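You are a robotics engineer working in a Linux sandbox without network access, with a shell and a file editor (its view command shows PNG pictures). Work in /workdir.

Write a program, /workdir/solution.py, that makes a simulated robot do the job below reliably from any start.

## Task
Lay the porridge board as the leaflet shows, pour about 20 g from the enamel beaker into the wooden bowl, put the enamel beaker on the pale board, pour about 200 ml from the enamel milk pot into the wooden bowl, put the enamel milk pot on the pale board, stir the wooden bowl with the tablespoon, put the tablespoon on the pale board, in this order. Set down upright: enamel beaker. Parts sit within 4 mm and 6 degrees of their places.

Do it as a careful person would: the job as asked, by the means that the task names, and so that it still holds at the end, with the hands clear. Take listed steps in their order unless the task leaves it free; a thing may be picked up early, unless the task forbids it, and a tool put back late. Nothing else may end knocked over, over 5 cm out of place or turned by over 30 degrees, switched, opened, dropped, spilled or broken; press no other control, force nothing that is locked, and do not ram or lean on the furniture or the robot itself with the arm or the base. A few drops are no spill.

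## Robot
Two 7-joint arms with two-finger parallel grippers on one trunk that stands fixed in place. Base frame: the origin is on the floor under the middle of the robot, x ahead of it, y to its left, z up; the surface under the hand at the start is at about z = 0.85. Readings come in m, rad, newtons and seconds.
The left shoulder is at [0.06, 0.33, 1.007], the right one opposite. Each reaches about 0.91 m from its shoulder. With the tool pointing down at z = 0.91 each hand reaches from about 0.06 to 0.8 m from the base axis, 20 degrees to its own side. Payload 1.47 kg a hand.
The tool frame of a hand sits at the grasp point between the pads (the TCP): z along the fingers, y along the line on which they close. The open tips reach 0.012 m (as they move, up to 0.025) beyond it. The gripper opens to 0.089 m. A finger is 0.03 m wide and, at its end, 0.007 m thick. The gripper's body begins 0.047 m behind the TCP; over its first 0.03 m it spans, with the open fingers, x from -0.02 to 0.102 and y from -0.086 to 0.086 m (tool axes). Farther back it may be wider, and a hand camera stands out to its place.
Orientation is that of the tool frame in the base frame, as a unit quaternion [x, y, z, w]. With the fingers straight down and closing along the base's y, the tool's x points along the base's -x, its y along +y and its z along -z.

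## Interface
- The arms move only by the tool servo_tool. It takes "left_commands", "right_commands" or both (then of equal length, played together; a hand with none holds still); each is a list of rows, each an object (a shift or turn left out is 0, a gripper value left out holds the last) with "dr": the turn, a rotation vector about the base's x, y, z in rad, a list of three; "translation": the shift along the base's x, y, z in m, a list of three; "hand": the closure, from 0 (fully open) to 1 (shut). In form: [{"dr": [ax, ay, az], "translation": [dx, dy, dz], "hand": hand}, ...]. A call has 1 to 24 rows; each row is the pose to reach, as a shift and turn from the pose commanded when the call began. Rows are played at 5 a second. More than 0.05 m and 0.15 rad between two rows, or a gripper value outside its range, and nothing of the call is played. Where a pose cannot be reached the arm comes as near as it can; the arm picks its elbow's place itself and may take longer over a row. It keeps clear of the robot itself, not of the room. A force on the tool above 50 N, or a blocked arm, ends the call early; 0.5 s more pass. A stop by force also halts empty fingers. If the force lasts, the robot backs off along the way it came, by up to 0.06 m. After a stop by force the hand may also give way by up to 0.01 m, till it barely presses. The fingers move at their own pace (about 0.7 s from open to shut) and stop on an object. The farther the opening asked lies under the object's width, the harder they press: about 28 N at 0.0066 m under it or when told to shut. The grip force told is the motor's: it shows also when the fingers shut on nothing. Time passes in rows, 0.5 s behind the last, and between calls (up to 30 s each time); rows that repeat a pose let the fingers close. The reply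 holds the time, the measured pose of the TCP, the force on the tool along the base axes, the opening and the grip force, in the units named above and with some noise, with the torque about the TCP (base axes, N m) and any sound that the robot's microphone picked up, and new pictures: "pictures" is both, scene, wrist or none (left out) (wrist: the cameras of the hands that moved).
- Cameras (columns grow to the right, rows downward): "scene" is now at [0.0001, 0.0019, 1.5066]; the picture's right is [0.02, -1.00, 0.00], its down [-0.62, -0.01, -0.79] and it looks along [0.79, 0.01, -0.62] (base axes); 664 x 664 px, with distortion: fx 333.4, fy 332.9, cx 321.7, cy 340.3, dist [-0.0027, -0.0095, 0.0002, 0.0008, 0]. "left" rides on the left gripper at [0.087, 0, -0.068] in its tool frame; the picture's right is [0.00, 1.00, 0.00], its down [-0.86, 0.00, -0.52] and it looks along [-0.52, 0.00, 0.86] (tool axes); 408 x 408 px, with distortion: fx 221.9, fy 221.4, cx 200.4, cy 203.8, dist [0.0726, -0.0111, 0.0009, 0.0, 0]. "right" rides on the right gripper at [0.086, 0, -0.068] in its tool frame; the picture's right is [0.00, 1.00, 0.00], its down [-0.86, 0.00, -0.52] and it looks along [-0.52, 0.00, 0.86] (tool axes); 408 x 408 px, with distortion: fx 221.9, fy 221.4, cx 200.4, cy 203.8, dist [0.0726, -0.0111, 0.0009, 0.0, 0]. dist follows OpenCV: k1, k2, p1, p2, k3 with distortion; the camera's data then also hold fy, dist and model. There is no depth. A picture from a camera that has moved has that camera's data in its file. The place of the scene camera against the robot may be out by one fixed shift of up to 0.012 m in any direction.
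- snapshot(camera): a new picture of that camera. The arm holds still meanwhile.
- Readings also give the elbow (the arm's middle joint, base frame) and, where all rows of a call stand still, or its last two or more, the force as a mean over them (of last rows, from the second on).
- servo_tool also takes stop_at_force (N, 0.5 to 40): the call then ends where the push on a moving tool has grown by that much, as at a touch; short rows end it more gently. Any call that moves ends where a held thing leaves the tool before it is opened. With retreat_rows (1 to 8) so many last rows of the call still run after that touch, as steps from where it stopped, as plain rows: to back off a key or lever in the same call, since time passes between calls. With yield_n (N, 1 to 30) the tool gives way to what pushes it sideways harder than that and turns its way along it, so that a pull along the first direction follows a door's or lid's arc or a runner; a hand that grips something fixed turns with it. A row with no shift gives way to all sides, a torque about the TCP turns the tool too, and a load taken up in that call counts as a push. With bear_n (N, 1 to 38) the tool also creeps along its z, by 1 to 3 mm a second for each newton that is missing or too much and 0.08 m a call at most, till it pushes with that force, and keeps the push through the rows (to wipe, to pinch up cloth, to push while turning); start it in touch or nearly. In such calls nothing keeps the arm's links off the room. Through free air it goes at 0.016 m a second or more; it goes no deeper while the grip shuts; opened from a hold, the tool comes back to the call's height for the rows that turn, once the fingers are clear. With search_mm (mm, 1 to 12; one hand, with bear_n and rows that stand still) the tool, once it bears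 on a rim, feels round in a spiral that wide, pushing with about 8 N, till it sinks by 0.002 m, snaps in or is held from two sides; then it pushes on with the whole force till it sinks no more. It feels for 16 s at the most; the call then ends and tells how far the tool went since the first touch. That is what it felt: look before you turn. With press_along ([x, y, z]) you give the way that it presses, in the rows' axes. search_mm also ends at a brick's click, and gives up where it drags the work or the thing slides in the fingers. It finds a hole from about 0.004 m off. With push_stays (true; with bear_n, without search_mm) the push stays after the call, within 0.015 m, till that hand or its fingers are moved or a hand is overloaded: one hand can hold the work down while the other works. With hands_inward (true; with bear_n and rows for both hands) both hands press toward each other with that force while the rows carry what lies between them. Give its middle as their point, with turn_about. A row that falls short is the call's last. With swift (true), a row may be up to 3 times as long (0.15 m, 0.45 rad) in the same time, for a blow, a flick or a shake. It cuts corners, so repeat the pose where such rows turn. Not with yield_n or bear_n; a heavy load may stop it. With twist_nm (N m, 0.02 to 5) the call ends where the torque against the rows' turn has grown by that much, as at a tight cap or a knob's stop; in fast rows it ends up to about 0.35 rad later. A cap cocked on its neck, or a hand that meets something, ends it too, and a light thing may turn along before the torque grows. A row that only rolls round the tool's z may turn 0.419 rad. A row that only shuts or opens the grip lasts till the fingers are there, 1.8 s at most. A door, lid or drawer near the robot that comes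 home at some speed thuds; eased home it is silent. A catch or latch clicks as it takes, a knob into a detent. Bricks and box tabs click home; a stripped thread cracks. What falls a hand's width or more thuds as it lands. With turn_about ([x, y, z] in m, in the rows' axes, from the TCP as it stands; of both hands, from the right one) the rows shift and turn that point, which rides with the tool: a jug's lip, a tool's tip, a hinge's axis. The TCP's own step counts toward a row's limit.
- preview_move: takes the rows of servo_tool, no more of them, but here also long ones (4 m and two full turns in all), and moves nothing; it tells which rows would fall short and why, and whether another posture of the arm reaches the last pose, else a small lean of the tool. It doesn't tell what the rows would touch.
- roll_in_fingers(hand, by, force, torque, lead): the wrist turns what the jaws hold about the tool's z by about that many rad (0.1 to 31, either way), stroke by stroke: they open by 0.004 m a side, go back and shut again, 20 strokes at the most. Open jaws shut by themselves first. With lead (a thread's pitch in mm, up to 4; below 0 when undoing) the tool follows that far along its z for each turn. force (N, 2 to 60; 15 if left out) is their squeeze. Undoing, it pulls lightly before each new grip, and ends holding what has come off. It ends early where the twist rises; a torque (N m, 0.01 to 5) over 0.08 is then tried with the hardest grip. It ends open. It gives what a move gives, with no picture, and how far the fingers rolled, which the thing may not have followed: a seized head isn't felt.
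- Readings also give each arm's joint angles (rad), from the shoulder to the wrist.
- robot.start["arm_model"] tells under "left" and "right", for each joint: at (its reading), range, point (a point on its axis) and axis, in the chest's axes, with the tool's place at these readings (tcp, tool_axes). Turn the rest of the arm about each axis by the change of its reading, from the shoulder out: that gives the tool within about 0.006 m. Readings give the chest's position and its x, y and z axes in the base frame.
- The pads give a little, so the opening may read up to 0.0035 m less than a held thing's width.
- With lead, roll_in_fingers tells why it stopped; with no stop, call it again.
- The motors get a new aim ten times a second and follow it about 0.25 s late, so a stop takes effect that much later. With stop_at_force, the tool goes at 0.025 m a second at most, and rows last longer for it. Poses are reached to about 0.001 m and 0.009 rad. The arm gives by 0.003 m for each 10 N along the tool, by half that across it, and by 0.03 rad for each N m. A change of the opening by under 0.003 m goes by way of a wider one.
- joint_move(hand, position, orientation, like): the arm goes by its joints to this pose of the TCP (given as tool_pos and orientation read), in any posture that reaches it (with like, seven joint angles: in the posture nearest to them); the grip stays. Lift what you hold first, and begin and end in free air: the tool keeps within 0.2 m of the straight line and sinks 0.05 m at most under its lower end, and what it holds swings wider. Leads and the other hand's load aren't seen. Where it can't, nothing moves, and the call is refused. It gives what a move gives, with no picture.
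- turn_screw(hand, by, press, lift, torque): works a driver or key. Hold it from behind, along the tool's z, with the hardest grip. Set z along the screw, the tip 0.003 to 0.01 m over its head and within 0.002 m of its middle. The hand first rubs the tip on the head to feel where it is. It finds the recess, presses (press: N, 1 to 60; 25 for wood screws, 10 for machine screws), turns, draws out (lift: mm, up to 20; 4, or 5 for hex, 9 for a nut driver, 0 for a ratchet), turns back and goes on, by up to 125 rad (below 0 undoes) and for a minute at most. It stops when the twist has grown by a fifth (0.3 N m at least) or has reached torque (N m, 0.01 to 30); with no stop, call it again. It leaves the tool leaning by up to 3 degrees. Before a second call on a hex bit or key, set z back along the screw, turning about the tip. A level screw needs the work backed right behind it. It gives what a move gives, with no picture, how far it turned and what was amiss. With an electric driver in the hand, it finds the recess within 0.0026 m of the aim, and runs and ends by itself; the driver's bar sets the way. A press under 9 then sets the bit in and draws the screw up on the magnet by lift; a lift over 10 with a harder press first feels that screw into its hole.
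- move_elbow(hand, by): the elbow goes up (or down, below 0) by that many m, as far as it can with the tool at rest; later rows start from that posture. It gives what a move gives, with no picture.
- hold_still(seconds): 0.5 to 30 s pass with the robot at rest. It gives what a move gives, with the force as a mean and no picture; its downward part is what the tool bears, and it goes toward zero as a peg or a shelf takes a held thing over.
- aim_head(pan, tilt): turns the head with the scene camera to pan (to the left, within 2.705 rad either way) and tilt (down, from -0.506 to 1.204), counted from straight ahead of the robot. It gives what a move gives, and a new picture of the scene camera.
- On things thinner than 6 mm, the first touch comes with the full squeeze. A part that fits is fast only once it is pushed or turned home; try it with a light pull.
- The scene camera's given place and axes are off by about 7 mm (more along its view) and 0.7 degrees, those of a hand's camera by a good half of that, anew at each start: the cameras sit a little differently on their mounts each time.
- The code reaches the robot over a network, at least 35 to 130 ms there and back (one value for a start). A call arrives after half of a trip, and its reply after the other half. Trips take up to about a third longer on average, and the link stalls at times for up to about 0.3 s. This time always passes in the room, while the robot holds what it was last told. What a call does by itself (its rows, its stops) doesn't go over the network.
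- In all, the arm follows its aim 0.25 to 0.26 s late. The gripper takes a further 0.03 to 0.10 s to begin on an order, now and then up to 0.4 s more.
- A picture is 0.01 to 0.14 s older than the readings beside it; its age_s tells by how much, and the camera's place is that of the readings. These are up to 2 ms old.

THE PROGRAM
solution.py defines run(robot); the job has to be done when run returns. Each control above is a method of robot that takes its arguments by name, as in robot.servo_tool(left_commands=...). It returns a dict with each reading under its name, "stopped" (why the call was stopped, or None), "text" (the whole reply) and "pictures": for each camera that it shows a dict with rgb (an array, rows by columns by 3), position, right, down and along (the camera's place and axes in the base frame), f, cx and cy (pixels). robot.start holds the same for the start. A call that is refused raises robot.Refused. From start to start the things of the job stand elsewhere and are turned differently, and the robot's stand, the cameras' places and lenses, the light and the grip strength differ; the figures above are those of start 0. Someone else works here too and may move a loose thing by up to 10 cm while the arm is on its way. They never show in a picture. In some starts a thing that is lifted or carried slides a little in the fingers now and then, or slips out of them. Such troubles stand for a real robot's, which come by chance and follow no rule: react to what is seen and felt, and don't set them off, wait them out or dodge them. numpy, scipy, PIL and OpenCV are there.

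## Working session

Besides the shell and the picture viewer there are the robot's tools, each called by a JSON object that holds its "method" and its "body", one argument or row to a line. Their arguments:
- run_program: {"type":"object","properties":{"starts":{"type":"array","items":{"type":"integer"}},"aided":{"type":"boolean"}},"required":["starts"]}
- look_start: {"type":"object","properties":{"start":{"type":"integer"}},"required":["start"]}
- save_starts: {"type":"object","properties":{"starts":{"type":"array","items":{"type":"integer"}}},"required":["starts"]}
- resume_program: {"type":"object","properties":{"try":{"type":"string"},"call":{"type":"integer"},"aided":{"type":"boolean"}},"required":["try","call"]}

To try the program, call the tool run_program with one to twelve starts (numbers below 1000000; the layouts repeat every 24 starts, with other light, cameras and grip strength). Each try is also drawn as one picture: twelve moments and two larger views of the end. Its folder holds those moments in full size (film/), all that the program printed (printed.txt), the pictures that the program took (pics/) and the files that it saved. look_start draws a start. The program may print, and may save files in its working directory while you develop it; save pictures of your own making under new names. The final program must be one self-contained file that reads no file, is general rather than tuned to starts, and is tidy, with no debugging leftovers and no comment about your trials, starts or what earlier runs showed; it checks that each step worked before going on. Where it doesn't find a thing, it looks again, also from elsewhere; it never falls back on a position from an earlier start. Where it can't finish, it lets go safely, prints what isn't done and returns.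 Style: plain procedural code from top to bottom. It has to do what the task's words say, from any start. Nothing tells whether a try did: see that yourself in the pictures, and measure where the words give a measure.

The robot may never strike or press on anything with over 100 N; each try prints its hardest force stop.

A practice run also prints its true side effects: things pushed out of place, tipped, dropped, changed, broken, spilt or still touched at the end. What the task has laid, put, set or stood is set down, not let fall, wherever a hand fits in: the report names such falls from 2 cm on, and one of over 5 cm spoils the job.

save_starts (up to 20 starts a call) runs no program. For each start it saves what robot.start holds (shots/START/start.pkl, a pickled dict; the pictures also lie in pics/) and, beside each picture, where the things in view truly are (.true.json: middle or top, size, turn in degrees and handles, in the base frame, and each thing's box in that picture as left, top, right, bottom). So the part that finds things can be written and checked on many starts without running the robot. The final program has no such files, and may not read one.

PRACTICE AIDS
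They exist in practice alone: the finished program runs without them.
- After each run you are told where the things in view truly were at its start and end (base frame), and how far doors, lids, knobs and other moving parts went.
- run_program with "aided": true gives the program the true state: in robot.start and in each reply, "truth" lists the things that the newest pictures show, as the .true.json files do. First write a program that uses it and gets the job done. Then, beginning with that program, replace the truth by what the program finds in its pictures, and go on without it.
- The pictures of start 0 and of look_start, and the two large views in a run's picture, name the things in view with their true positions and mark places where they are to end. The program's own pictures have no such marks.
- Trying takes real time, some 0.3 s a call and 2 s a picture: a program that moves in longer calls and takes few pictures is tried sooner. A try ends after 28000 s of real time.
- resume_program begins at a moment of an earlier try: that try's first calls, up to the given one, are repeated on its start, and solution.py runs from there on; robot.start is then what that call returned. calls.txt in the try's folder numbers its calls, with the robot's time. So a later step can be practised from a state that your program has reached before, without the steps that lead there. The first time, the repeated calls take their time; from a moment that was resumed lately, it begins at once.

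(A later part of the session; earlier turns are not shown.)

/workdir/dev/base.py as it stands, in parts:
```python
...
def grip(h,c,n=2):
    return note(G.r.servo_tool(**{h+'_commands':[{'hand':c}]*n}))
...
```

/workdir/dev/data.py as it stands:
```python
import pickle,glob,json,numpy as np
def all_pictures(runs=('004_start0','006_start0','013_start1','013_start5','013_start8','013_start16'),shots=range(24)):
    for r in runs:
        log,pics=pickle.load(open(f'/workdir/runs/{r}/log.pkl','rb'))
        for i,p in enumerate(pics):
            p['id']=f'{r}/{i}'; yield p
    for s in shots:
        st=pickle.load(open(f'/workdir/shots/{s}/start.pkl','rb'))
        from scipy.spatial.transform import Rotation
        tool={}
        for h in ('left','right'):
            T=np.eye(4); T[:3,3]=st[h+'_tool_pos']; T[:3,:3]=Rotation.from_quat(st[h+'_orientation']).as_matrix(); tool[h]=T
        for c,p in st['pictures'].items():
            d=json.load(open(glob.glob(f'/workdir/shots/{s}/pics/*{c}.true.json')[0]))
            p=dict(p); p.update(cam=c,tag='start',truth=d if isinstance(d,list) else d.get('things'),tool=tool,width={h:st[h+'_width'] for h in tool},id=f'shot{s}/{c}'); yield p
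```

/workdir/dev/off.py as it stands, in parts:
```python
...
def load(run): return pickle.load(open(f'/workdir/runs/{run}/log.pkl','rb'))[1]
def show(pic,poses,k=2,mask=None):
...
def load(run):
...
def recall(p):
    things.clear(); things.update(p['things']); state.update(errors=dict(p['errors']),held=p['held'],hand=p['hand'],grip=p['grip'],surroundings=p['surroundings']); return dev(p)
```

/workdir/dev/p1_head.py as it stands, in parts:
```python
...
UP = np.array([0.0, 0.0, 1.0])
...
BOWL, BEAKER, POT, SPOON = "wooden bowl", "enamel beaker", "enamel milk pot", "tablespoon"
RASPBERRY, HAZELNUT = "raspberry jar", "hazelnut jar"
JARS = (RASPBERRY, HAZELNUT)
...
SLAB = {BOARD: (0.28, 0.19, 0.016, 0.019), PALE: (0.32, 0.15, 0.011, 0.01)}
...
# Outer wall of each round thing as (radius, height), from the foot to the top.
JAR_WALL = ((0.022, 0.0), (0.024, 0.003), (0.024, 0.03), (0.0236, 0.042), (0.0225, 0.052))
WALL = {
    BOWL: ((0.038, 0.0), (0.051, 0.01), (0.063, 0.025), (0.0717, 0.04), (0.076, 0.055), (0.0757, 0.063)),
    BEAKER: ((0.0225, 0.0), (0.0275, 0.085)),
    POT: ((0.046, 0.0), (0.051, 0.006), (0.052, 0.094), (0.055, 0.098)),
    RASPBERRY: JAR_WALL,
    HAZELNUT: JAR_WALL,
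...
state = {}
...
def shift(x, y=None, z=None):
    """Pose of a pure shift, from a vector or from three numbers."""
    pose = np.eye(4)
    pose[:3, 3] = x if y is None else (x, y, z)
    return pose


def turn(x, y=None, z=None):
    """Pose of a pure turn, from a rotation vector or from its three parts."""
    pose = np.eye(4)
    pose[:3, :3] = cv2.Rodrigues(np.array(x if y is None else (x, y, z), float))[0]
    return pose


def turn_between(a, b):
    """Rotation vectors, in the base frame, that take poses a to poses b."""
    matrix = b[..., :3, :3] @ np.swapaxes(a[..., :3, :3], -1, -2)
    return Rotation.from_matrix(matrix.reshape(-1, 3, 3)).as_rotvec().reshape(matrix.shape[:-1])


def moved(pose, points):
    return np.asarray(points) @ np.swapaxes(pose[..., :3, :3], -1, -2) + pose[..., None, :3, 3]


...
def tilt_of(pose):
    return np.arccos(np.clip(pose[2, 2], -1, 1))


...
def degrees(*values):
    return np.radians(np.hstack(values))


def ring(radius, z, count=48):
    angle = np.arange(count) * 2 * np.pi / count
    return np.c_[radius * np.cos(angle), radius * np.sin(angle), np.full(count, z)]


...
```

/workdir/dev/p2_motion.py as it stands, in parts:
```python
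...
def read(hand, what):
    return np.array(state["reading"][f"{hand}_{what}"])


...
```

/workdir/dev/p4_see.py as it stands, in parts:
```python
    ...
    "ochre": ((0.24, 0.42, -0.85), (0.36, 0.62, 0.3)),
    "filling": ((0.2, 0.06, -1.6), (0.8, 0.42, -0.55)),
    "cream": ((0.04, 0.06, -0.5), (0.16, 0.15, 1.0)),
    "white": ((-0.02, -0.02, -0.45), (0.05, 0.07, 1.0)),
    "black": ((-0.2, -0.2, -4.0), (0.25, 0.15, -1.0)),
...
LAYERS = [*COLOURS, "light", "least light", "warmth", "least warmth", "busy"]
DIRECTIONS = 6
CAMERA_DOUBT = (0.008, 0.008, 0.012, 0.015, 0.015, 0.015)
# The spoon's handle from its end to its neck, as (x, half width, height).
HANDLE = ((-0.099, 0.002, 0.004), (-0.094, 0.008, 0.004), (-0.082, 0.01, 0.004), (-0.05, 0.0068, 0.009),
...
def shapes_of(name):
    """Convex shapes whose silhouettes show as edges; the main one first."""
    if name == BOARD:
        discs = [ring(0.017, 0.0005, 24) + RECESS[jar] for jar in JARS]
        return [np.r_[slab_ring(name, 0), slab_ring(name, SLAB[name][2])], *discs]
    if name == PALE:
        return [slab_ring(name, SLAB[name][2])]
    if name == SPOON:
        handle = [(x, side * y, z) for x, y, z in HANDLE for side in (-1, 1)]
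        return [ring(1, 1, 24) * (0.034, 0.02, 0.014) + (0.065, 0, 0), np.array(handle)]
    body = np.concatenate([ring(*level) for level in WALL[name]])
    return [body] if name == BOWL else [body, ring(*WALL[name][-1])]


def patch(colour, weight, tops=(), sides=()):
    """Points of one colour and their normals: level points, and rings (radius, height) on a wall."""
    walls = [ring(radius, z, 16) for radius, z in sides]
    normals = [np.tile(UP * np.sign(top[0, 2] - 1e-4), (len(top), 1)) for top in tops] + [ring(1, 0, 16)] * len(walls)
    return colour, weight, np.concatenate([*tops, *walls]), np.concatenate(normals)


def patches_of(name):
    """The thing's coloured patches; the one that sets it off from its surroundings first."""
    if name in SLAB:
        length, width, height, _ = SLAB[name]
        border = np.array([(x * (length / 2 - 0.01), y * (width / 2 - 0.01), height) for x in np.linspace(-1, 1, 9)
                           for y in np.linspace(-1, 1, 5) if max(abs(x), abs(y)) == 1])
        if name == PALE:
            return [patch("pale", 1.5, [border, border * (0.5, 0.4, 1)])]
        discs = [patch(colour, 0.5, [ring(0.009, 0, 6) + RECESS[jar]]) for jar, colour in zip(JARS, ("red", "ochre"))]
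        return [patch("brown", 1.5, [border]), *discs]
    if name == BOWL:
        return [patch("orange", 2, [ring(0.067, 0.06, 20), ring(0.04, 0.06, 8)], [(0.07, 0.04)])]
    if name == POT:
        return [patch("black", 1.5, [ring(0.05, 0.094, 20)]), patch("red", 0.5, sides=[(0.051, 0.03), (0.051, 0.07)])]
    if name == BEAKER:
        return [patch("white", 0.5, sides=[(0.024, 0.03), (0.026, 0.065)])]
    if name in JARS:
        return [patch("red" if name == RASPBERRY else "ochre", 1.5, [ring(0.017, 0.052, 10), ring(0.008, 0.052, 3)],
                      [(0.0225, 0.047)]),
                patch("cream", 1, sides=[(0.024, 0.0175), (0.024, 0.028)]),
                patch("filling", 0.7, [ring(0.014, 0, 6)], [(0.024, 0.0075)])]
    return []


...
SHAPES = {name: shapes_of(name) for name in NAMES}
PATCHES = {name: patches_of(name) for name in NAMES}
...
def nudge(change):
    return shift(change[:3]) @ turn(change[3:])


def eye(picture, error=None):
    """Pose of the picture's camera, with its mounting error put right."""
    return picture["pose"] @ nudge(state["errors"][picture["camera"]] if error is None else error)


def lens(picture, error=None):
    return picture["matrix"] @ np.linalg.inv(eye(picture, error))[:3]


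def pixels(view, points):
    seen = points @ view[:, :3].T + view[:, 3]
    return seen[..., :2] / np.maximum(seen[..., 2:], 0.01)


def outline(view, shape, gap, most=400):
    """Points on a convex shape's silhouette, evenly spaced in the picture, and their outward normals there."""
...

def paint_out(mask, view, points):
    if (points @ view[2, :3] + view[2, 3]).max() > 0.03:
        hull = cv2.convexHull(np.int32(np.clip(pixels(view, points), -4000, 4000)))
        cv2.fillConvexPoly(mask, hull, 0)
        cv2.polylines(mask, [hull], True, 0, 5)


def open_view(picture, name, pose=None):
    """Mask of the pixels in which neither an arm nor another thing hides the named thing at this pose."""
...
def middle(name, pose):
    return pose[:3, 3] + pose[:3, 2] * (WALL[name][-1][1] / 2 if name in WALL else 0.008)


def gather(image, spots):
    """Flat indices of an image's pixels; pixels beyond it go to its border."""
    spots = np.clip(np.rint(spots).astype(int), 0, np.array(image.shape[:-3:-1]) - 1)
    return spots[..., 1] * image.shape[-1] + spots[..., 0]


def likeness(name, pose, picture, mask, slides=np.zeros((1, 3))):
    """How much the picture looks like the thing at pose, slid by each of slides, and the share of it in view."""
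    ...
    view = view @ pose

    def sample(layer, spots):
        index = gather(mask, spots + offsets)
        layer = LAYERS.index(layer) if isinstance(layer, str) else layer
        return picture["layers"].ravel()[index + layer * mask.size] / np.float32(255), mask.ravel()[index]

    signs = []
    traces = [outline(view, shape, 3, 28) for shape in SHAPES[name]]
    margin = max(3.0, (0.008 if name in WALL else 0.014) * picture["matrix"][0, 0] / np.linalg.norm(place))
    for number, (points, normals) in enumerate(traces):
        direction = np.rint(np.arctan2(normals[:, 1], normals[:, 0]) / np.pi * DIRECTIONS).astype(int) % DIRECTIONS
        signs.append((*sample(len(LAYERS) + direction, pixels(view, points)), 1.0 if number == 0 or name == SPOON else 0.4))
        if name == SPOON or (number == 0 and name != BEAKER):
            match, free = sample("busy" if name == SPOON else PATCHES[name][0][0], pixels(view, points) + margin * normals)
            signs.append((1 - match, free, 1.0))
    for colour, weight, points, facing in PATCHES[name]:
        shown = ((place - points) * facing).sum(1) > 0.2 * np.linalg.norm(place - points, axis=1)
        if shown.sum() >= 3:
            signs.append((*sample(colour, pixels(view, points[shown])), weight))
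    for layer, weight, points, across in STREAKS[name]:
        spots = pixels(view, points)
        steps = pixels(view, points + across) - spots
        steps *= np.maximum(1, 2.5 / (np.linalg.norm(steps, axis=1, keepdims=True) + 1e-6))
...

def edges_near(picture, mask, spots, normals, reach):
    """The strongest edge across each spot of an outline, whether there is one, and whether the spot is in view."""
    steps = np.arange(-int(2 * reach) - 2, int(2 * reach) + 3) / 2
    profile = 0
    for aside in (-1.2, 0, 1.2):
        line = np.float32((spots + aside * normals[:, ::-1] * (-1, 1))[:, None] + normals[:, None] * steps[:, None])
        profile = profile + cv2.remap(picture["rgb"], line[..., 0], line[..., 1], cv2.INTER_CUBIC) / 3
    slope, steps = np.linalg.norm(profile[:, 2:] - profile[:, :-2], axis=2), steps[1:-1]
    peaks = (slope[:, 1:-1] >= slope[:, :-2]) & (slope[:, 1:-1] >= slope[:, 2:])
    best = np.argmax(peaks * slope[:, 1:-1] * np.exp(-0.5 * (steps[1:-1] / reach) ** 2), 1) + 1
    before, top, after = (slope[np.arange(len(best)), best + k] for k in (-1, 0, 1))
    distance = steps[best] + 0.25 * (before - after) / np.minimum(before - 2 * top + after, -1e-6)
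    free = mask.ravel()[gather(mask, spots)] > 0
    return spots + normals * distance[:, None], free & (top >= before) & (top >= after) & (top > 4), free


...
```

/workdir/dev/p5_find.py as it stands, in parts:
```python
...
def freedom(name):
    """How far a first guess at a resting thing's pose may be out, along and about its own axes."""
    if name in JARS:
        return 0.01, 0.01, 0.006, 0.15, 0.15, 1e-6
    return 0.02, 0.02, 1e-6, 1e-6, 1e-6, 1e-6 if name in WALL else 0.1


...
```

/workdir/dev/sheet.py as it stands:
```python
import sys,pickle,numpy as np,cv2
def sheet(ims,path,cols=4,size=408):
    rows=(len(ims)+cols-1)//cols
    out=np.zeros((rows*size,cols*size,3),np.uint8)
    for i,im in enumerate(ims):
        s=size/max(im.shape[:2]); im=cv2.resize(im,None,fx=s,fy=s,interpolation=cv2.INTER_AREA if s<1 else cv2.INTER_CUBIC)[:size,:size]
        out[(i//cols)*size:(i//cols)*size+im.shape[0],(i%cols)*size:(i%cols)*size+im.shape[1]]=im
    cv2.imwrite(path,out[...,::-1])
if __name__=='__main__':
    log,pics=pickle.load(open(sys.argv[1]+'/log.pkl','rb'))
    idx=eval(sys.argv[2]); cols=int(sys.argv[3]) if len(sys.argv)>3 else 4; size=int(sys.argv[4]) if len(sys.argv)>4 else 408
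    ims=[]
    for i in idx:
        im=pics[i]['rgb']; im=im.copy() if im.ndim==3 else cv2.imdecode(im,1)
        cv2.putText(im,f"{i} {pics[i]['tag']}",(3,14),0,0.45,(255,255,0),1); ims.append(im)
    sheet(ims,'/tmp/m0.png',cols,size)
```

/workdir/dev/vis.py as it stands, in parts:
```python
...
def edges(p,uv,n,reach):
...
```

```bash
cd /workdir; cp -r dev /tmp/dev_backup1; python3 - <<'E'
s=open('/workdir/dev/p1_head.py').read()
s=s.replace("JAR_WALL = ((0.022, 0.0), (0.024, 0.003), (0.024, 0.03), (0.0236, 0.042), (0.0225, 0.052))","JAR_WALL = ((0.022, 0.0), (0.024, 0.003), (0.024, 0.034), (0.0225, 0.052))")
s=s.replace("BEAKER: ((0.0225, 0.0), (0.0275, 0.085)),","BEAKER: ((0.0228, 0.0), (0.027, 0.08), (0.0283, 0.0845)),")
s=s.replace("POT: ((0.046, 0.0), (0.051, 0.006), (0.052, 0.094), (0.055, 0.098)),","POT: ((0.046, 0.0), (0.051, 0.006), (0.052, 0.094), (0.055, 0.0985)),")
open('/workdir/dev/p1_head.py','w').write(s)

s=open('/workdir/dev/p4_see.py').read()
s=s.replace('''    "filling": ((0.2, 0.06, -1.6), (0.8, 0.42, -0.55)),
    "cream": ((0.04, 0.06, -0.5), (0.16, 0.15, 1.0)),
''','''    "filling": ((0.2, 0.06, -2.2), (0.8, 0.45, -0.55)),
    "cream": ((0.03, 0.05, -1.0), (0.2, 0.15, 1.0)),
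''')
s=s.replace('''# The spoon's handle from''','''# Borders that run round a thing: radius, height, whether on its top (else on its wall), and whether it gets
# lighter (1) or darker (-1) outward or upward there, or either (0).
JAR_SEAMS = ((0.0225, 0.052, True, 0), (0.0226, 0.0432, False, 1), (0.024, 0.0325, False, -1), (0.024, 0.013, False, 1))
SEAMS = {
    BEAKER: ((0.0283, 0.0845, True, 1), (0.0255, 0.084, True, -1)),
    POT: ((0.055, 0.0985, True, 1),),
    RASPBERRY: JAR_SEAMS,
    HAZELNUT: JAR_SEAMS,
}
# The spoon's handle from''')
s=s.replace('''    body = np.concatenate([ring(*level) for level in WALL[name]])
    return [body] if name == BOWL else [body, ring(*WALL[name][-1])]
''','''    return [np.concatenate([ring(*level) for level in WALL[name]])]
''')
s=s.replace('''patch("filling", 0.7, [ring(0.014, 0, 6)], [(0.024, 0.0075)])]''','''patch("red" if name == RASPBERRY else "filling", 0.5, [ring(0.014, 0, 6)], [(0.024, 0.007)])]''')
s=s.replace('''def paint_out(''','''def seams(view, name, count):
    """For each seam, its points that face the camera, their normals in the picture, and its change of light."""
    place, found = np.linalg.solve(view[:, :3], -view[:, 3]), []
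    for radius, z, on_top, change in SEAMS.get(name, ()):
        points, outward = ring(radius, z, count), ring(1, 0, count)
        facing, across = (UP, outward) if on_top else (outward, UP)
        shown = ((place - points) * facing).sum(1) > 0.2 * np.linalg.norm(place - points, axis=1)
        spots = pixels(view, points)
        normals = (pixels(view, points + 1e-4 * np.cross(UP, outward)) - spots)[:, ::-1] * (1, -1)
        normals *= np.sign(((pixels(view, points + 1e-4 * across) - spots) * normals).sum(1, keepdims=True))
        if shown.sum() >= 3:
            found.append((points[shown], (normals / (np.linalg.norm(normals, axis=1, keepdims=True) + 1e-9))[shown], change))
    return found


def paint_out(''')
s=s.replace('''    traces = [outline(view, shape, 3, 28) for shape in SHAPES[name]]
''','''    traces = [(*outline(view, shape, 3, 28), 0) for shape in SHAPES[name]] + seams(view, name, 20)
''')
s=s.replace('''    for number, (points, normals) in enumerate(traces):
        direction = np.rint(np.arctan2(normals[:, 1], normals[:, 0]) / np.pi * DIRECTIONS).astype(int) % DIRECTIONS
        signs.append((*sample(len(LAYERS) + direction, pixels(view, points)), 1.0 if number == 0 or name == SPOON else 0.4))
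        if name == SPOON or (number == 0 and name != BEAKER):
            match, free = sample("busy" if name == SPOON else PATCHES[name][0][0], pixels(view, points) + margin * normals)
''','''    for number, (points, normals, change) in enumerate(traces):
        spots = pixels(view, points)
        direction = np.rint(np.arctan2(normals[:, 1], normals[:, 0]) / np.pi * DIRECTIONS).astype(int) % DIRECTIONS
        match, free = sample(len(LAYERS) + direction, spots)
        if change and name in JARS:
            match = np.clip(25 * change * (sample("light", spots + 1.3 * normals)[0] - sample("light", spots - 1.3 * normals)[0]), 0, 1)
        signs.append((match, free, 1.0 if number == 0 or name == SPOON else 0.3))
        if name == SPOON or (number == 0 and name != BEAKER):
            match, free = sample("busy" if name == SPOON else PATCHES[name][0][0], spots + margin * normals)
''')
a=s.index("def edges_near"); 
s=s[:a]+'''def edges_near(picture, mask, spots, normals, changes, reach):
    """The strongest edge of the right kind across each spot, whether there is one, and whether the spot is in view."""
    steps = np.arange(-int(2 * reach) - 2, int(2 * reach) + 3) / 2
    profile = 0
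    for aside in (-1.2, 0, 1.2):
        line = np.float32((spots + aside * normals[:, ::-1] * (-1, 1))[:, None] + normals[:, None] * steps[:, None])
        profile = profile + cv2.remap(picture["rgb"], line[..., 0], line[..., 1], cv2.INTER_CUBIC) / 3
    rise, steps = profile[:, 2:] - profile[:, :-2], steps[1:-1]
    slope = np.linalg.norm(rise, axis=2) * (rise.sum(2) * changes[:, None] >= 0)
    free = mask.ravel()[gather(mask, spots[:, None] + normals[:, None] * steps[1:-1, None])] > 0
    peaks = (slope[:, 1:-1] >= slope[:, :-2]) & (slope[:, 1:-1] >= slope[:, 2:]) & (slope[:, 1:-1] > 4) & free
    best = np.argmax(peaks * slope[:, 1:-1] * np.exp(-0.5 * (steps[1:-1] / reach) ** 2), 1) + 1
    before, top, after = (slope[np.arange(len(best)), best + k] for k in (-1, 0, 1))
    distance = steps[best] + 0.25 * (before - after) / np.minimum(before - 2 * top + after, -1e-6)
    shown = free[:, free.shape[1] // 2]
    return spots + normals * distance[:, None], shown & peaks.any(1), shown


def fit(poses, pictures, freedom, reaches=(0.004, 0.003, 0.002), cameras=(), pivots=()):
    """Poses (a dict by name) that lay the things' outlines on the pictures' edges; mends the named cameras too.

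    freedom gives how far each pose may plausibly change along and about the axes of its pivot (the thing's
    middle unless given), and reaches how far each round looks for edges. Also returns the share of the
    outlines in view that lies on an edge.
    """
    names = list(poses)
    scale = np.concatenate([freedom[name] for name in names] + [CAMERA_DOUBT] * len(cameras))
    values = np.concatenate([np.zeros(6 * len(names))] + [state["errors"][camera] for camera in cameras])
    pivots = {name: shift(middle(name, np.eye(4))) for name in names} | dict(pivots)

    def placed(name, change):
        return poses[name] @ pivots[name] @ nudge(change) @ np.linalg.inv(pivots[name])

    def view_of(picture, name, own):
        return lens(picture, own[6:] if len(own) > 6 else None) @ placed(name, own[:6])

    sights = []
    for picture in pictures:
        for number, name in enumerate(names):
            blocks = [number] + [len(names) + k for k, camera in enumerate(cameras) if camera == picture["camera"]]
            sights.append((picture, name, open_view(picture, name, poses[name]), (6 * np.c_[blocks] + range(6)).ravel()))
    for reach in reaches:
        gaps, slopes, in_view = [np.zeros(0)], [np.zeros((0, len(values)))], 0
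        for picture, name, mask, columns in sights:
            view = view_of(picture, name, values[columns])
            depth = view[2] @ np.append(middle(name, np.eye(4)), 1)
            if depth < 0.03:
                continue
            traces = [(*outline(view, shape, 4, 400 if name in SLAB else 80), 0) for shape in SHAPES[name]] + seams(view, name, 48)
            points, normals = (np.concatenate([trace[k] for trace in traces]) for k in (0, 1))
            changes = np.concatenate([np.full(len(trace[0]), trace[2]) for trace in traces])
            spots, zoom = pixels(view, points), picture["matrix"][0, 0] / depth
            found, good, free = edges_near(picture, mask, spots, normals, changes, np.clip(reach * zoom, 1.5, 10 if cameras else 25))
            in_view += free.sum()
            across = normals[good] / np.hypot(0.9, 0.0006 * zoom)
            slope = np.zeros((good.sum(), len(values)))
            for column, change in zip(columns, np.diag(1e-3 * scale[columns])):
                changed = pixels(view_of(picture, name, values[columns] + change), points[good])
                slope[:, column] = 1e3 * ((changed - spots[good]) * across).sum(1)
            gaps.append(((spots - found)[good] * across).sum(1))
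            slopes.append(slope)
        gaps, slopes, step = np.concatenate(gaps), np.concatenate(slopes), np.zeros(len(values))
        for _ in range(12):
            weighted = slopes.T / (1 + ((gaps + slopes @ step) / max(0.4, 100 * reach)) ** 2)
            step = -np.linalg.solve(weighted @ slopes + np.eye(len(values)), weighted @ gaps + values / scale)
        values = values + step * scale
    state["errors"].update(zip(cameras, values.reshape(-1, 6)[len(names):]))
    agreed = (np.abs(gaps + slopes @ step) < 0.8).sum() / max(in_view, 25)
    return {name: placed(name, change) for name, change in zip(names, values.reshape(-1, 6))}, agreed


'''
open('/workdir/dev/p4_see.py','w').write(s)
E
cat > /tmp/ih.py <<'E'
exec(open('/workdir/dev/off.py').read())
OFF={POT:(0.02,0,0.05),SPOON:(0,0,0.0095),BOWL:(0,0,0.0315),BEAKER:(0,0,0.0425),RASPBERRY:(0,0,.026),HAZELNUT:(0,0,.026)}
def cases(runs):
    for run in runs:
        P=load(run); first=None
        for i,p in enumerate(P):
            n=p['held']
            if not n: first=None; continue
            if first is None: first=p['grip']
            t=[t for t in p['truth'] or () if t['name']==n]
            if t and p['cam']!='scene': yield run,i,p,n,first,t[0]
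def sagged(n,grip):
    return turn(-np.sign(grip[1,3])*np.radians({POT:5.5,BOWL:2.5}.get(n,0)),0,0)@grip
def err(n,T,t): return np.linalg.norm(moved(T,[OFF[n]])[0]-t['centre'])*1000, np.degrees(tilt_of(T))-t['tilt']
FREE={POT:(0.002,0.0005,0.002,0.04,0.03,0.02),BOWL:(0.002,0.0005,0.002,0.02,0.02,0.02),SPOON:(0.002,0.0005,0.001,0.01,0.03,0.01),BEAKER:(0.002,0.0005,0.002,0.005,0.03,0.005),RASPBERRY:(0.002,0.0005,0.002,0.005,0.01,0.005)}; FREE[HAZELNUT]=FREE[RASPBERRY]
if __name__=='__main__':
  for run,i,p,n,first,t in sorted(cases(('014_start0','014_start1','014_start23','014_start5')),key=lambda c:c[3]):
    q=recall(p); T=p['tool'][p['hand']]; g=sagged(n,first)
    r,a=fit({n:T@g},[q],{n:FREE[n]},(0.007,0.004,0.002,0.002),pivots={n:np.linalg.inv(g)}); r=r[n]
    d=np.linalg.inv(T)@r@np.linalg.inv(g)
    print(run[4:],i,n,'first %.1f %.0f sag %.1f %.0f fit %.1f %.0f agreed %.2f like %.2f'%(*err(n,T@first,t),*err(n,T@g,t),*err(n,r,t),a,likeness(n,r,q,open_view(q,n,r))[0][0]),np.round(d[:3,3]*1000,1),np.round(np.degrees(turn_between(np.eye(4),d)),1))
E
python3 /tmp/ih.py
```

```text
start0 66 enamel beaker first 0.9 0 sag 0.9 0 fit 2.3 1 agreed 1.00 like 0.74 [ 0.6  0.9 -1.9] [0.  0.7 0.1]
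start0 68 enamel beaker first 0.9 0 sag 0.9 0 fit 1.5 0 agreed 0.50 like 0.46 [-1.1  0.3 -0. ] [-0.  0.  0.]
start0 70 enamel beaker first 1.4 -0 sag 1.4 -0 fit 2.9 -1 agreed 1.00 like 0.74 [ 1.2  0.7 -1.1] [0.  0.5 0. ]
start1 64 enamel beaker first 2.1 0 sag 2.1 0 fit 3.0 1 agreed 1.00 like 0.76 [ 2.   0.6 -0.7] [0.  0.4 0. ]
start1 66 enamel beaker first 2.8 1 sag 2.8 1 fit 2.2 1 agreed 0.64 like 0.53 [1.  0.5 0.2] [-0.   0.3  0. ]
start1 68 enamel beaker first 2.9 0 sag 2.9 0 fit 3.6 -0 agreed 1.00 like 0.76 [ 1.9  0.8 -0.7] [0.  0.7 0.1]
start23 46 enamel beaker first 0.7 -1 sag 0.7 -1 fit 1.1 1 agreed 0.68 like 0.61 [0.  0.6 0.2] [-0.  -1.9  0. ]
start23 48 enamel beaker first 0.2 -0 sag 0.2 -0 fit 1.8 -1 agreed 0.50 like 0.61 [-1.   0.1  1.5] [0.  0.5 0. ]
start23 52 enamel beaker first 0.5 -1 sag 0.5 -1 fit 2.3 1 agreed 0.93 like 0.74 [ 1.6  0.1 -1. ] [0. 2. 0.]
start23 54 enamel beaker first 0.3 -1 sag 0.3 -1 fit 1.7 -3 agreed 0.73 like 0.61 [ 0.5  0.1 -1.9] [0.  2.1 0. ]
start23 56 enamel beaker first 0.6 -0 sag 0.6 -0 fit 2.4 -2 agreed 0.86 like 0.71 [ 1.4  0.7 -1. ] [0.  2.  0.1]
start0 75 enamel milk pot first 7.6 -5 sag 13.4 -2 fit 14.7 -1 agreed 0.58 like 0.50 [0.4 0.4 0.3] [ 0.9 -1.6  0.2]
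start0 77 enamel milk pot first 7.9 -6 sag 13.9 -11 fit 13.7 -11 agreed 0.57 like 0.45 [-0.6  0.3  1.2] [ 0.3 -1.9 -0.1]
start0 79 enamel milk pot first 10.5 -7 sag 16.8 -8 fit 16.3 -9 agreed 0.63 like 0.50 [-1.  -0.3  0.8] [-0.3 -0.8 -0.2]
start1 73 enamel milk pot first 8.8 -5 sag 13.8 -2 fit 15.4 -1 agreed 0.42 like 0.47 [-0.8  0.1 -0.6] [ 1.1 -0.9 -0.2]
start1 75 enamel milk pot first 7.5 -5 sag 12.6 -2 fit 13.6 0 agreed 0.55 like 0.52 [-0.8  0.4  1. ] [ 1.3 -2.4 -0.1]
start1 77 enamel milk pot first 8.7 -1 sag 13.7 2 fit 16.0 2 agreed 0.54 like 0.50 [-1.2 -0.   0.8] [ 2.4 -2.  -0.1]
start1 82 enamel milk pot first 5.9 -5 sag 11.8 -2 fit 11.0 -3 agreed 0.24 like 0.36 [-1.5  0.1 -0.4] [-1.6 -1.  -0.5]
start1 84 enamel milk pot first 2.6 -2 sag 8.4 -8 fit 8.4 -7 agreed 0.65 like 0.50 [-0.1  0.1  0.2] [-1.  -3.5 -0.2]
start1 86 enamel milk pot first 6.0 2 sag 11.9 4 fit 8.5 2 agreed 0.32 like 0.47 [-1.2 -0.1  0.8] [-2.7 -0.8 -0.3]
start23 61 enamel milk pot first 5.0 -5 sag 11.0 -3 fit 8.0 -5 agreed 0.33 like 0.56 [-1.6 -0.3 -0.9] [ 3.1 -2.5  0.6]
start23 63 enamel milk pot first 5.5 -2 sag 11.6 3 fit 9.6 2 agreed 0.30 like 0.54 [-0.9 -0.3 -0.7] [ 1.9 -2.5  0.4]
start23 67 enamel milk pot first 3.2 -5 sag 9.5 -2 fit 5.9 -5 agreed 0.28 like 0.47 [0.2 0.1 0.6] [ 3.  -0.4 -0.1]
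start23 69 enamel milk pot first 1.9 -3 sag 8.0 -8 fit 5.9 -6 agreed 0.26 like 0.47 [0.6 0.  0.4] [ 1.8 -0.9 -0.1]
start23 71 enamel milk pot first 3.5 3 sag 9.9 8 fit 7.7 6 agreed 0.36 like 0.51 [ 1.3 -0.   0.3] [ 1.9 -0.5 -0.4]
start0 58 hazelnut jar first 0.8 -1 sag 0.8 -1 fit 0.9 -1 agreed 0.81 like 0.71 [-0.7  0.5  0.6] [-0.   0.1  0. ]
start0 60 hazelnut jar first 1.6 -0 sag 1.6 -0 fit 1.7 0 agreed 0.83 like 0.78 [-2.1  0.4  1.5] [ 0.  -0.2  0. ]
start1 32 hazelnut jar first 5.9 -16 sag 5.9 -16 fit 5.0 -16 agreed 0.17 like 0.41 [-2.3  0.5 -0.9] [-0.  -0.1  0. ]
start1 34 hazelnut jar first 5.4 8 sag 5.4 8 fit 1.8 8 agreed 0.28 like 0.55 [-1.6  0.7 -3.7] [-0.1 -0.1 -0. ]
start1 40 hazelnut jar first 6.7 -20 sag 6.7 -20 fit 2.5 -20 agreed 0.47 like 0.52 [ 3.6  0.1 -2.2] [-0.  -0.1 -0. ]
start1 42 hazelnut jar first 6.7 -16 sag 6.7 -16 fit 2.8 -16 agreed 0.48 like 0.51 [ 3.3  0.  -2.3] [ 0.  -0.1  0. ]
start1 48 hazelnut jar first 8.4 -21 sag 8.4 -21 fit 10.9 -21 agreed 0.32 like 0.53 [-2.2  0.2  1.5] [-0.   0.2 -0. ]
start1 50 hazelnut jar first 8.8 -19 sag 8.8 -19 fit 11.6 -19 agreed 0.33 like 0.52 [-2.4  0.3  1.8] [-0.   0.1 -0. ]
start1 56 hazelnut jar first 8.6 -20 sag 8.6 -20 fit 11.1 -20 agreed 0.39 like 0.55 [-2.   0.1  1.9] [-0.   0.2 -0. ]
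start1 58 hazelnut jar first 8.7 -19 sag 8.7 -19 fit 11.6 -19 agreed 0.36 like 0.55 [-2.3  0.2  1.9] [-0.   0.2 -0. ]
start23 32 hazelnut jar first 1.0 0 sag 1.0 0 fit 1.5 0 agreed 0.85 like 0.67 [-1.1  0.6 -0.2] [-0. -0.  0.]
start23 38 hazelnut jar first 1.3 0 sag 1.3 0 fit 1.5 0 agreed 0.88 like 0.72 [-1.2  0.6 -1.7] [-0.  -0.2 -0. ]
start23 40 hazelnut jar first 1.6 0 sag 1.6 0 fit 1.0 0 agreed 0.71 like 0.75 [-1.6  0.3 -1.7] [-0.  0.  0.]
start0 50 raspberry jar first 0.4 0 sag 0.4 0 fit 0.9 0 agreed 0.79 like 0.85 [-0.3  0.2 -0.3] [ 0.  -0.3  0. ]
start0 52 raspberry jar first 0.7 -0 sag 0.7 -0 fit 1.1 -0 agreed 0.80 like 0.81 [-0.9 -0.1 -0.5] [ 0.  -0.1  0. ]
start1 24 raspberry jar first 1.5 0 sag 1.5 0 fit 1.9 0 agreed 0.88 like 0.78 [-0.5  0.9  0.7] [ 0.  -0.3  0. ]
start1 26 raspberry jar first 1.2 -0 sag 1.2 -0 fit 0.8 -1 agreed 0.79 like 0.73 [-0.   1.2  1.1] [-0.  -0.2  0. ]
start23 24 raspberry jar first 0.9 0 sag 0.9 0 fit 1.4 0 agreed 0.77 like 0.78 [ 0.9  0.5 -0.3] [ 0.  -0.1  0. ]
start23 26 raspberry jar first 1.2 -0 sag 1.2 -0 fit 0.9 -0 agreed 0.75 like 0.80 [0.6 0.2 0.1] [-0. -0. -0.]
start0 84 tablespoon first 1.1 -1 sag 1.1 -1 fit 1.8 0 agreed 0.46 like 0.44 [-1.7  0.   0.3] [-0.1  0.9  0.6]
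start0 86 tablespoon first 1.3 -0 sag 1.3 -0 fit 1.1 0 agreed 0.44 like 0.49 [-2.3 -0.2 -0.1] [ 0.1  0.3 -0.1]
start1 91 tablespoon first 1.1 0 sag 1.1 0 fit 1.7 1 agreed 0.34 like 0.69 [-0.8  0.1 -0.4] [-0.2  0.7  0.2]
start1 97 tablespoon first 1.2 -1 sag 1.2 -1 fit 1.7 0 agreed 0.39 like 0.66 [-0.9  0.2  0.3] [-0.3 -0.8  0.2]
start1 103 tablespoon first 0.3 0 sag 0.3 0 fit 1.6 1 agreed 0.41 like 0.69 [-1.6 -0.2 -0.4] [ 0.1  0.4 -0.1]
start1 105 tablespoon first 1.0 1 sag 1.0 1 fit 1.6 -0 agreed 0.47 like 0.48 [-1.9 -0.2 -0.1] [ 0.2  0.8 -0.2]
start1 107 tablespoon first 0.9 1 sag 0.9 1 fit 1.2 1 agreed 0.45 like 0.65 [-0.5 -0.3  0.1] [0.1 0.2 0.1]
start23 77 tablespoon first 1.3 0 sag 1.3 0 fit 1.1 0 agreed 0.35 like 0.47 [0.5 0.1 0.9] [ 0.  -0.1  0.1]
start23 79 tablespoon first 8.6 -5 sag 8.6 -5 fit 7.1 -5 agreed 0.56 like 0.55 [ 2.3  0.3 -0.1] [-0.1 -0.3 -0.5]
start23 83 tablespoon first 3.3 -1 sag 3.3 -1 fit 1.2 0 agreed 0.34 like 0.61 [-2.8 -0.5 -0.5] [ 0.3  1.5 -0.5]
start23 85 tablespoon first 2.6 0 sag 2.6 0 fit 3.0 2 agreed 0.51 like 0.50 [-0.8 -0.1 -0.1] [ 0. -2.  0.]
start23 87 tablespoon first 3.3 1 sag 3.3 1 fit 0.8 3 agreed 0.40 like 0.62 [-2.8 -0.4 -0.5] [ 0.3  2.  -0.7]
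start0 18 wooden bowl first 2.8 -3 sag 3.2 -0 fit 2.8 -1 agreed 0.58 like 0.56 [0.9 0.2 1.6] [-0.5 -0.1  0.4]
start0 20 wooden bowl first 16.0 2 sag 18.9 3 fit 19.1 4 agreed 0.52 like 0.52 [ 0.1 -0.1  0. ] [ 0.2  0.2 -0. ]
start0 26 wooden bowl first 3.3 -6 sag 4.5 -3 fit 3.8 -4 agreed 0.37 like 0.58 [ 0.1 -0.2  0.9] [ 0.5 -0.3 -0.1]
start0 28 wooden bowl first 3.0 4 sag 4.0 4 fit 4.1 4 agreed 0.37 like 0.62 [-0.5 -0.   2.1] [1.6 0.4 0.3]
start0 34 wooden bowl first 1.4 -2 sag 3.2 0 fit 2.1 -0 agreed 0.58 like 0.64 [-0.1 -0.1  1.1] [0.8 0.1 0.1]
start0 36 wooden bowl first 1.6 2 sag 3.6 0 fit 2.5 1 agreed 0.51 like 0.63 [-0.2 -0.1  0.9] [0.9 0.  0.2]
start0 42 wooden bowl first 3.3 -2 sag 3.6 1 fit 3.4 -0 agreed 0.63 like 0.64 [-0.  -0.2  0.9] [ 0.6 -0.3 -0.1]
start0 44 wooden bowl first 2.6 1 sag 3.5 -0 fit 2.8 -1 agreed 0.54 like 0.64 [ 0.2 -0.2  0.4] [ 0.7 -0.3 -0.1]
start1 16 wooden bowl first 3.0 -2 sag 2.5 1 fit 3.0 0 agreed 0.58 like 0.65 [-0.6  0.2  0.8] [0.5 0.4 0.5]
start1 18 wooden bowl first 3.7 2 sag 6.7 -0 fit 6.1 -0 agreed 0.36 like 0.59 [0.1 0.  0.6] [-0.  -0.2 -0. ]
start23 16 wooden bowl first 1.8 -3 sag 3.3 -1 fit 2.7 -1 agreed 0.55 like 0.66 [-0.3  0.1  1.2] [0.8 0.5 0.3]
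start23 18 wooden bowl first 0.9 2 sag 3.3 1 fit 1.9 1 agreed 0.57 like 0.64 [-0.4  0.   1. ] [0.9 0.5 0.3]
start5 16 wooden bowl first 2.0 -2 sag 3.8 1 fit 4.0 1 agreed 0.64 like 0.60 [-0.5 -0.   0.4] [-0.2 -0.3  0.1]
start5 18 wooden bowl first 2.2 -2 sag 2.9 -0 fit 3.0 -0 agreed 0.69 like 0.61 [-0.2  0.4  1.2] [0.7 0.6 0.4]
start5 24 wooden bowl first 3.5 -3 sag 3.3 -0 fit 3.3 -1 agreed 0.42 like 0.62 [ 0.  -0.   0.4] [ 0.3 -0.2 -0.1]
start5 26 wooden bowl first 3.1 2 sag 2.7 0 fit 2.4 0 agreed 0.42 like 0.61 [ 0.1 -0.2  0.2] [ 0.3 -0.2 -0.1]
start5 32 wooden bowl first 3.3 -3 sag 2.3 -0 fit 2.7 -1 agreed 0.44 like 0.64 [-1.1 -0.1  0.5] [ 0.3 -0.2  0.3]
start5 34 wooden bowl first 3.3 -1 sag 3.1 -0 fit 3.0 -0 agreed 0.37 like 0.61 [-1.  -0.1  0.1] [-0.  -0.2  0.3]
start5 40 wooden bowl first 4.6 -2 sag 3.6 1 fit 3.7 0 agreed 0.50 like 0.63 [-0.3 -0.   0.1] [ 0.5 -0.1  0.2]
start5 42 wooden bowl first 3.5 -1 sag 3.0 -0 fit 3.4 -0 agreed 0.45 like 0.61 [-0.6  0.1  0.7] [ 0.3 -0.   0.2]
```

```bash
cd /workdir; sed -i 's/turn(-np.sign(grip\[1,3\])\*np.radians({POT:5.5,BOWL:2.5}/turn(np.sign(grip[1,3])*np.radians({POT:5.5,BOWL:-2.5}/' /tmp/ih.py; cat > /tmp/ih2.py <<'E'
__name__='x'; exec(open('/tmp/ih.py').read())
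ims=[]
for run,i,p,n,first,t in cases(('014_start0','014_start1','014_start23','014_start5')):
    if n!=eval(sys.argv[1]): continue
    q=recall(p); T=p['tool'][p['hand']]; g=sagged(n,first)
    r,a=fit({n:T@g},[q],{n:FREE[n]},(0.007,0.004,0.002,0.002),pivots={n:np.linalg.inv(g)}); r=r[n]
    d=np.linalg.inv(T)@r@np.linalg.inv(g); ev=lambda X:np.round(1000*(moved(X,[OFF[n]])[0]-t['centre'])@T[:3,:3]*(1,np.sign(g[1,3]),1),1)
    print(run[4:],i,'first',ev(T@first),'sag',ev(T@g),'fit',ev(r),'%.0f agreed %.2f'%(err(n,r,t)[1],a),np.round(d[:3,3]*1000,1),np.round(np.degrees(turn_between(np.eye(4),d)),1))
    im=show(q,{n:r},2)
    for pts,_,_ in seams(lens(q)@r,n,60):
        for u,w in (pixels(lens(q)@r,pts)+0.5)*2-0.5: cv2.circle(im,(int(round(u)),int(round(w))),1,(0,255,255),-1)
    cv2.putText(im,f"{run[4:]} {i}",(3,24),0,0.8,(255,255,0),2); ims.append(im)
sheet(ims[::int(sys.argv[2])][:12],'/tmp/m0.png',4,450)
E
python3 /tmp/ih2.py BOWL 2; python3 /tmp/ih2.py POT 1
```

```text
start0 18 first [-1.6  0.6  2.3] sag [-1.6  2.8 -0.4] fit [-0.3  2.1  1.7] -1 agreed 0.58 [0.9 0.2 1.6] [-0.5 -0.1  0.4]
start0 20 first [  2.1   0.  -15.9] sag [  2.1   2.2 -18.6] fit [  2.3   2.5 -18.8] 4 agreed 0.52 [ 0.1 -0.1  0. ] [ 0.2  0.2 -0. ]
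start0 26 first [-3.1  0.5  0.9] sag [-3.1  2.7 -1.9] fit [-3.2  2.  -0.5] -4 agreed 0.37 [ 0.1 -0.2  0.9] [ 0.5 -0.3 -0.1]
start0 28 first [-2.8  0.2  1.1] sag [-2.8  2.4 -1.6] fit [-3.3  1.   2.3] 4 agreed 0.37 [-0.5 -0.   2.1] [1.6 0.4 0.3]
start0 34 first [0.2 0.7 1.2] sag [ 0.2  2.9 -1.5] fit [-0.1  2.   0.6] -0 agreed 0.58 [-0.1 -0.1  1.1] [0.8 0.1 0.1]
start0 36 first [0.1 1.1 1.2] sag [ 0.1  3.3 -1.5] fit [-0.2  2.4  0.4] 1 agreed 0.51 [-0.2 -0.1  0.9] [0.9 0.  0.2]
start0 42 first [0.1 1.4 3. ] sag [0.1 3.6 0.3] fit [-0.1  2.9  1.8] -0 agreed 0.63 [-0.  -0.2  0.9] [ 0.6 -0.3 -0.1]
start0 44 first [0.4 1.3 2.3] sag [ 0.4  3.4 -0.5] fit [0.5 2.7 0.7] -1 agreed 0.54 [ 0.2 -0.2  0.4] [ 0.7 -0.3 -0.1]
start1 16 first [-0.4  0.3  3. ] sag [-0.4  2.5  0.2] fit [-1.2  2.2  1.6] 0 agreed 0.58 [-0.6  0.2  0.8] [0.5 0.4 0.5]
start1 18 first [ 1.3  0.1 -3.4] sag [ 1.3  2.2 -6.1] fit [ 1.3  2.2 -5.5] -0 agreed 0.36 [0.1 0.  0.6] [-0.  -0.2 -0. ]
start23 16 first [-1.1  0.6  1.3] sag [-1.1  2.8 -1.4] fit [-1.3  2.2  0.6] -1 agreed 0.55 [-0.3  0.1  1.2] [0.8 0.5 0.3]
start23 18 first [-0.1  0.5  0.7] sag [-0.1  2.6 -2. ] fit [-0.5  1.8  0. ] 1 agreed 0.57 [-0.4  0.   1. ] [0.9 0.5 0.3]
start5 16 first [-0.1  1.4  1.4] sag [-0.1  3.6 -1.3] fit [-1.   3.8 -1.1] 1 agreed 0.64 [-0.5 -0.   0.4] [-0.2 -0.3  0.1]
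start5 18 first [-0.5  0.7  2. ] sag [-0.5  2.8 -0.7] fit [-0.6  2.6  1.3] -0 agreed 0.69 [-0.2  0.4  1.2] [0.7 0.6 0.4]
start5 24 first [-0.2  1.1  3.3] sag [-0.2  3.2  0.6] fit [-0.3  3.   1.3] -1 agreed 0.42 [ 0.  -0.   0.4] [ 0.3 -0.2 -0.1]
start5 26 first [-0.   0.5  3.1] sag [-0.   2.6  0.4] fit [-0.   2.2  0.9] 0 agreed 0.42 [ 0.1 -0.2  0.2] [ 0.3 -0.2 -0.1]
start5 32 first [0.4 0.1 3.2] sag [0.4 2.2 0.5] fit [-1.3  1.8  1.4] -1 agreed 0.44 [-1.1 -0.1  0.5] [ 0.3 -0.2  0.3]
start5 34 first [0.8 0.8 3.1] sag [0.8 2.9 0.4] fit [-0.7  2.8  0.5] -0 agreed 0.37 [-1.  -0.1  0.1] [-0.  -0.2  0.3]
start5 40 first [0.  0.9 4.5] sag [0.  3.1 1.8] fit [-0.6  2.6  2.5] 0 agreed 0.50 [-0.3 -0.   0.1] [ 0.5 -0.1  0.2]
start5 42 first [-0.   0.7  3.5] sag [-0.   2.9  0.7] fit [-0.9  2.7  1.8] -0 agreed 0.45 [-0.6  0.1  0.7] [ 0.3 -0.   0.2]
start0 75 first [ 1.7  5.9 -4.4] sag [1.7 2.5 0.9] fit [-1.4  1.9  2. ] 1 agreed 0.70 [-2.6 -0.2  0.4] [-0.6  0.4 -0.9]
start0 77 first [ 2.4  5.2 -5.4] sag [ 2.4  1.8 -0.1] fit [-2.2  0.3  1.4] 1 agreed 0.69 [-3.4  0.1  0.6] [-1.2 -0.5 -1. ]
start0 79 first [-0.3  5.8 -8.7] sag [-0.3  2.4 -3.4] fit [-2.5  1.1 -1.3] -1 agreed 0.53 [-3.  -0.1 -0.2] [-1.2  2.6 -1.1]
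start1 73 first [ 1.5  6.6 -5.7] sag [ 1.5  3.1 -1.8] fit [ 0.7  1.9 -2.1] 2 agreed 0.57 [-0.3 -0.  -1.1] [-1.6 -0.4 -0.3]
start1 75 first [ 0.7  5.7 -4.9] sag [ 0.7  2.3 -1. ] fit [-1.1  0.7 -0.8] 2 agreed 0.66 [-1.7  0.2 -1. ] [-1.5  0.5 -0.7]
start1 77 first [ 1.7  6.1 -5.9] sag [ 1.7  2.6 -2.1] fit [-2.9  0.9 -2.7] -1 agreed 0.66 [-4.   0.4 -1.4] [-1.1  0.2 -1.2]
start1 82 first [-0.6  4.7 -3.5] sag [-0.6  0.5  0.7] fit [-1.3 -0.2 -0.3] 1 agreed 0.57 [-0.6  0.2 -1.4] [-0.6  0.1 -0.2]
start1 84 first [-0.3  2.4 -1.1] sag [-0.3 -1.8  3.2] fit [-1.4 -0.3  3.5] 1 agreed 0.45 [-0.9  0.   1.8] [ 2.1  0.  -0.3]
start1 86 first [ 1.2  3.6 -4.6] sag [ 1.2 -0.6 -0.4] fit [-0.2 -1.  -1.1] -0 agreed 0.63 [-0.3  0.2 -0.4] [-0.2 -1.3 -0. ]
start23 61 first [ 0.9  4.5 -1.9] sag [0.9 0.3 2.8] fit [-0.   0.   2.3] 0 agreed 0.58 [-0.9 -0.2 -0.5] [0.1 0.3 0.3]
start23 63 first [ 0.2  4.9 -2.5] sag [0.2 0.6 2.2] fit [-0.6  0.2  2.7] 0 agreed 0.67 [-0.8 -0.2  0.3] [0.4 0.3 0.3]
start23 67 first [-0.5  2.5 -2. ] sag [-0.5 -1.8  2.8] fit [-0.1 -1.3  0.7] 0 agreed 0.65 [ 0.  -0.1 -1.6] [-0.8  0.4  0. ]
start23 69 first [-0.9  1.3 -1. ] sag [-0.9 -3.   3.7] fit [-2.1 -1.5  3.6] 1 agreed 0.64 [-1.3 -0.1  1.4] [-2.1  0.5  0.4]
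start23 71 first [-0.6  2.6 -2.4] sag [-0.6 -1.7  2.4] fit [-1.4 -1.4  1.1] 0 agreed 0.73 [-0.6 -0.2 -0.6] [-0.7 -0.1  0.2]
```

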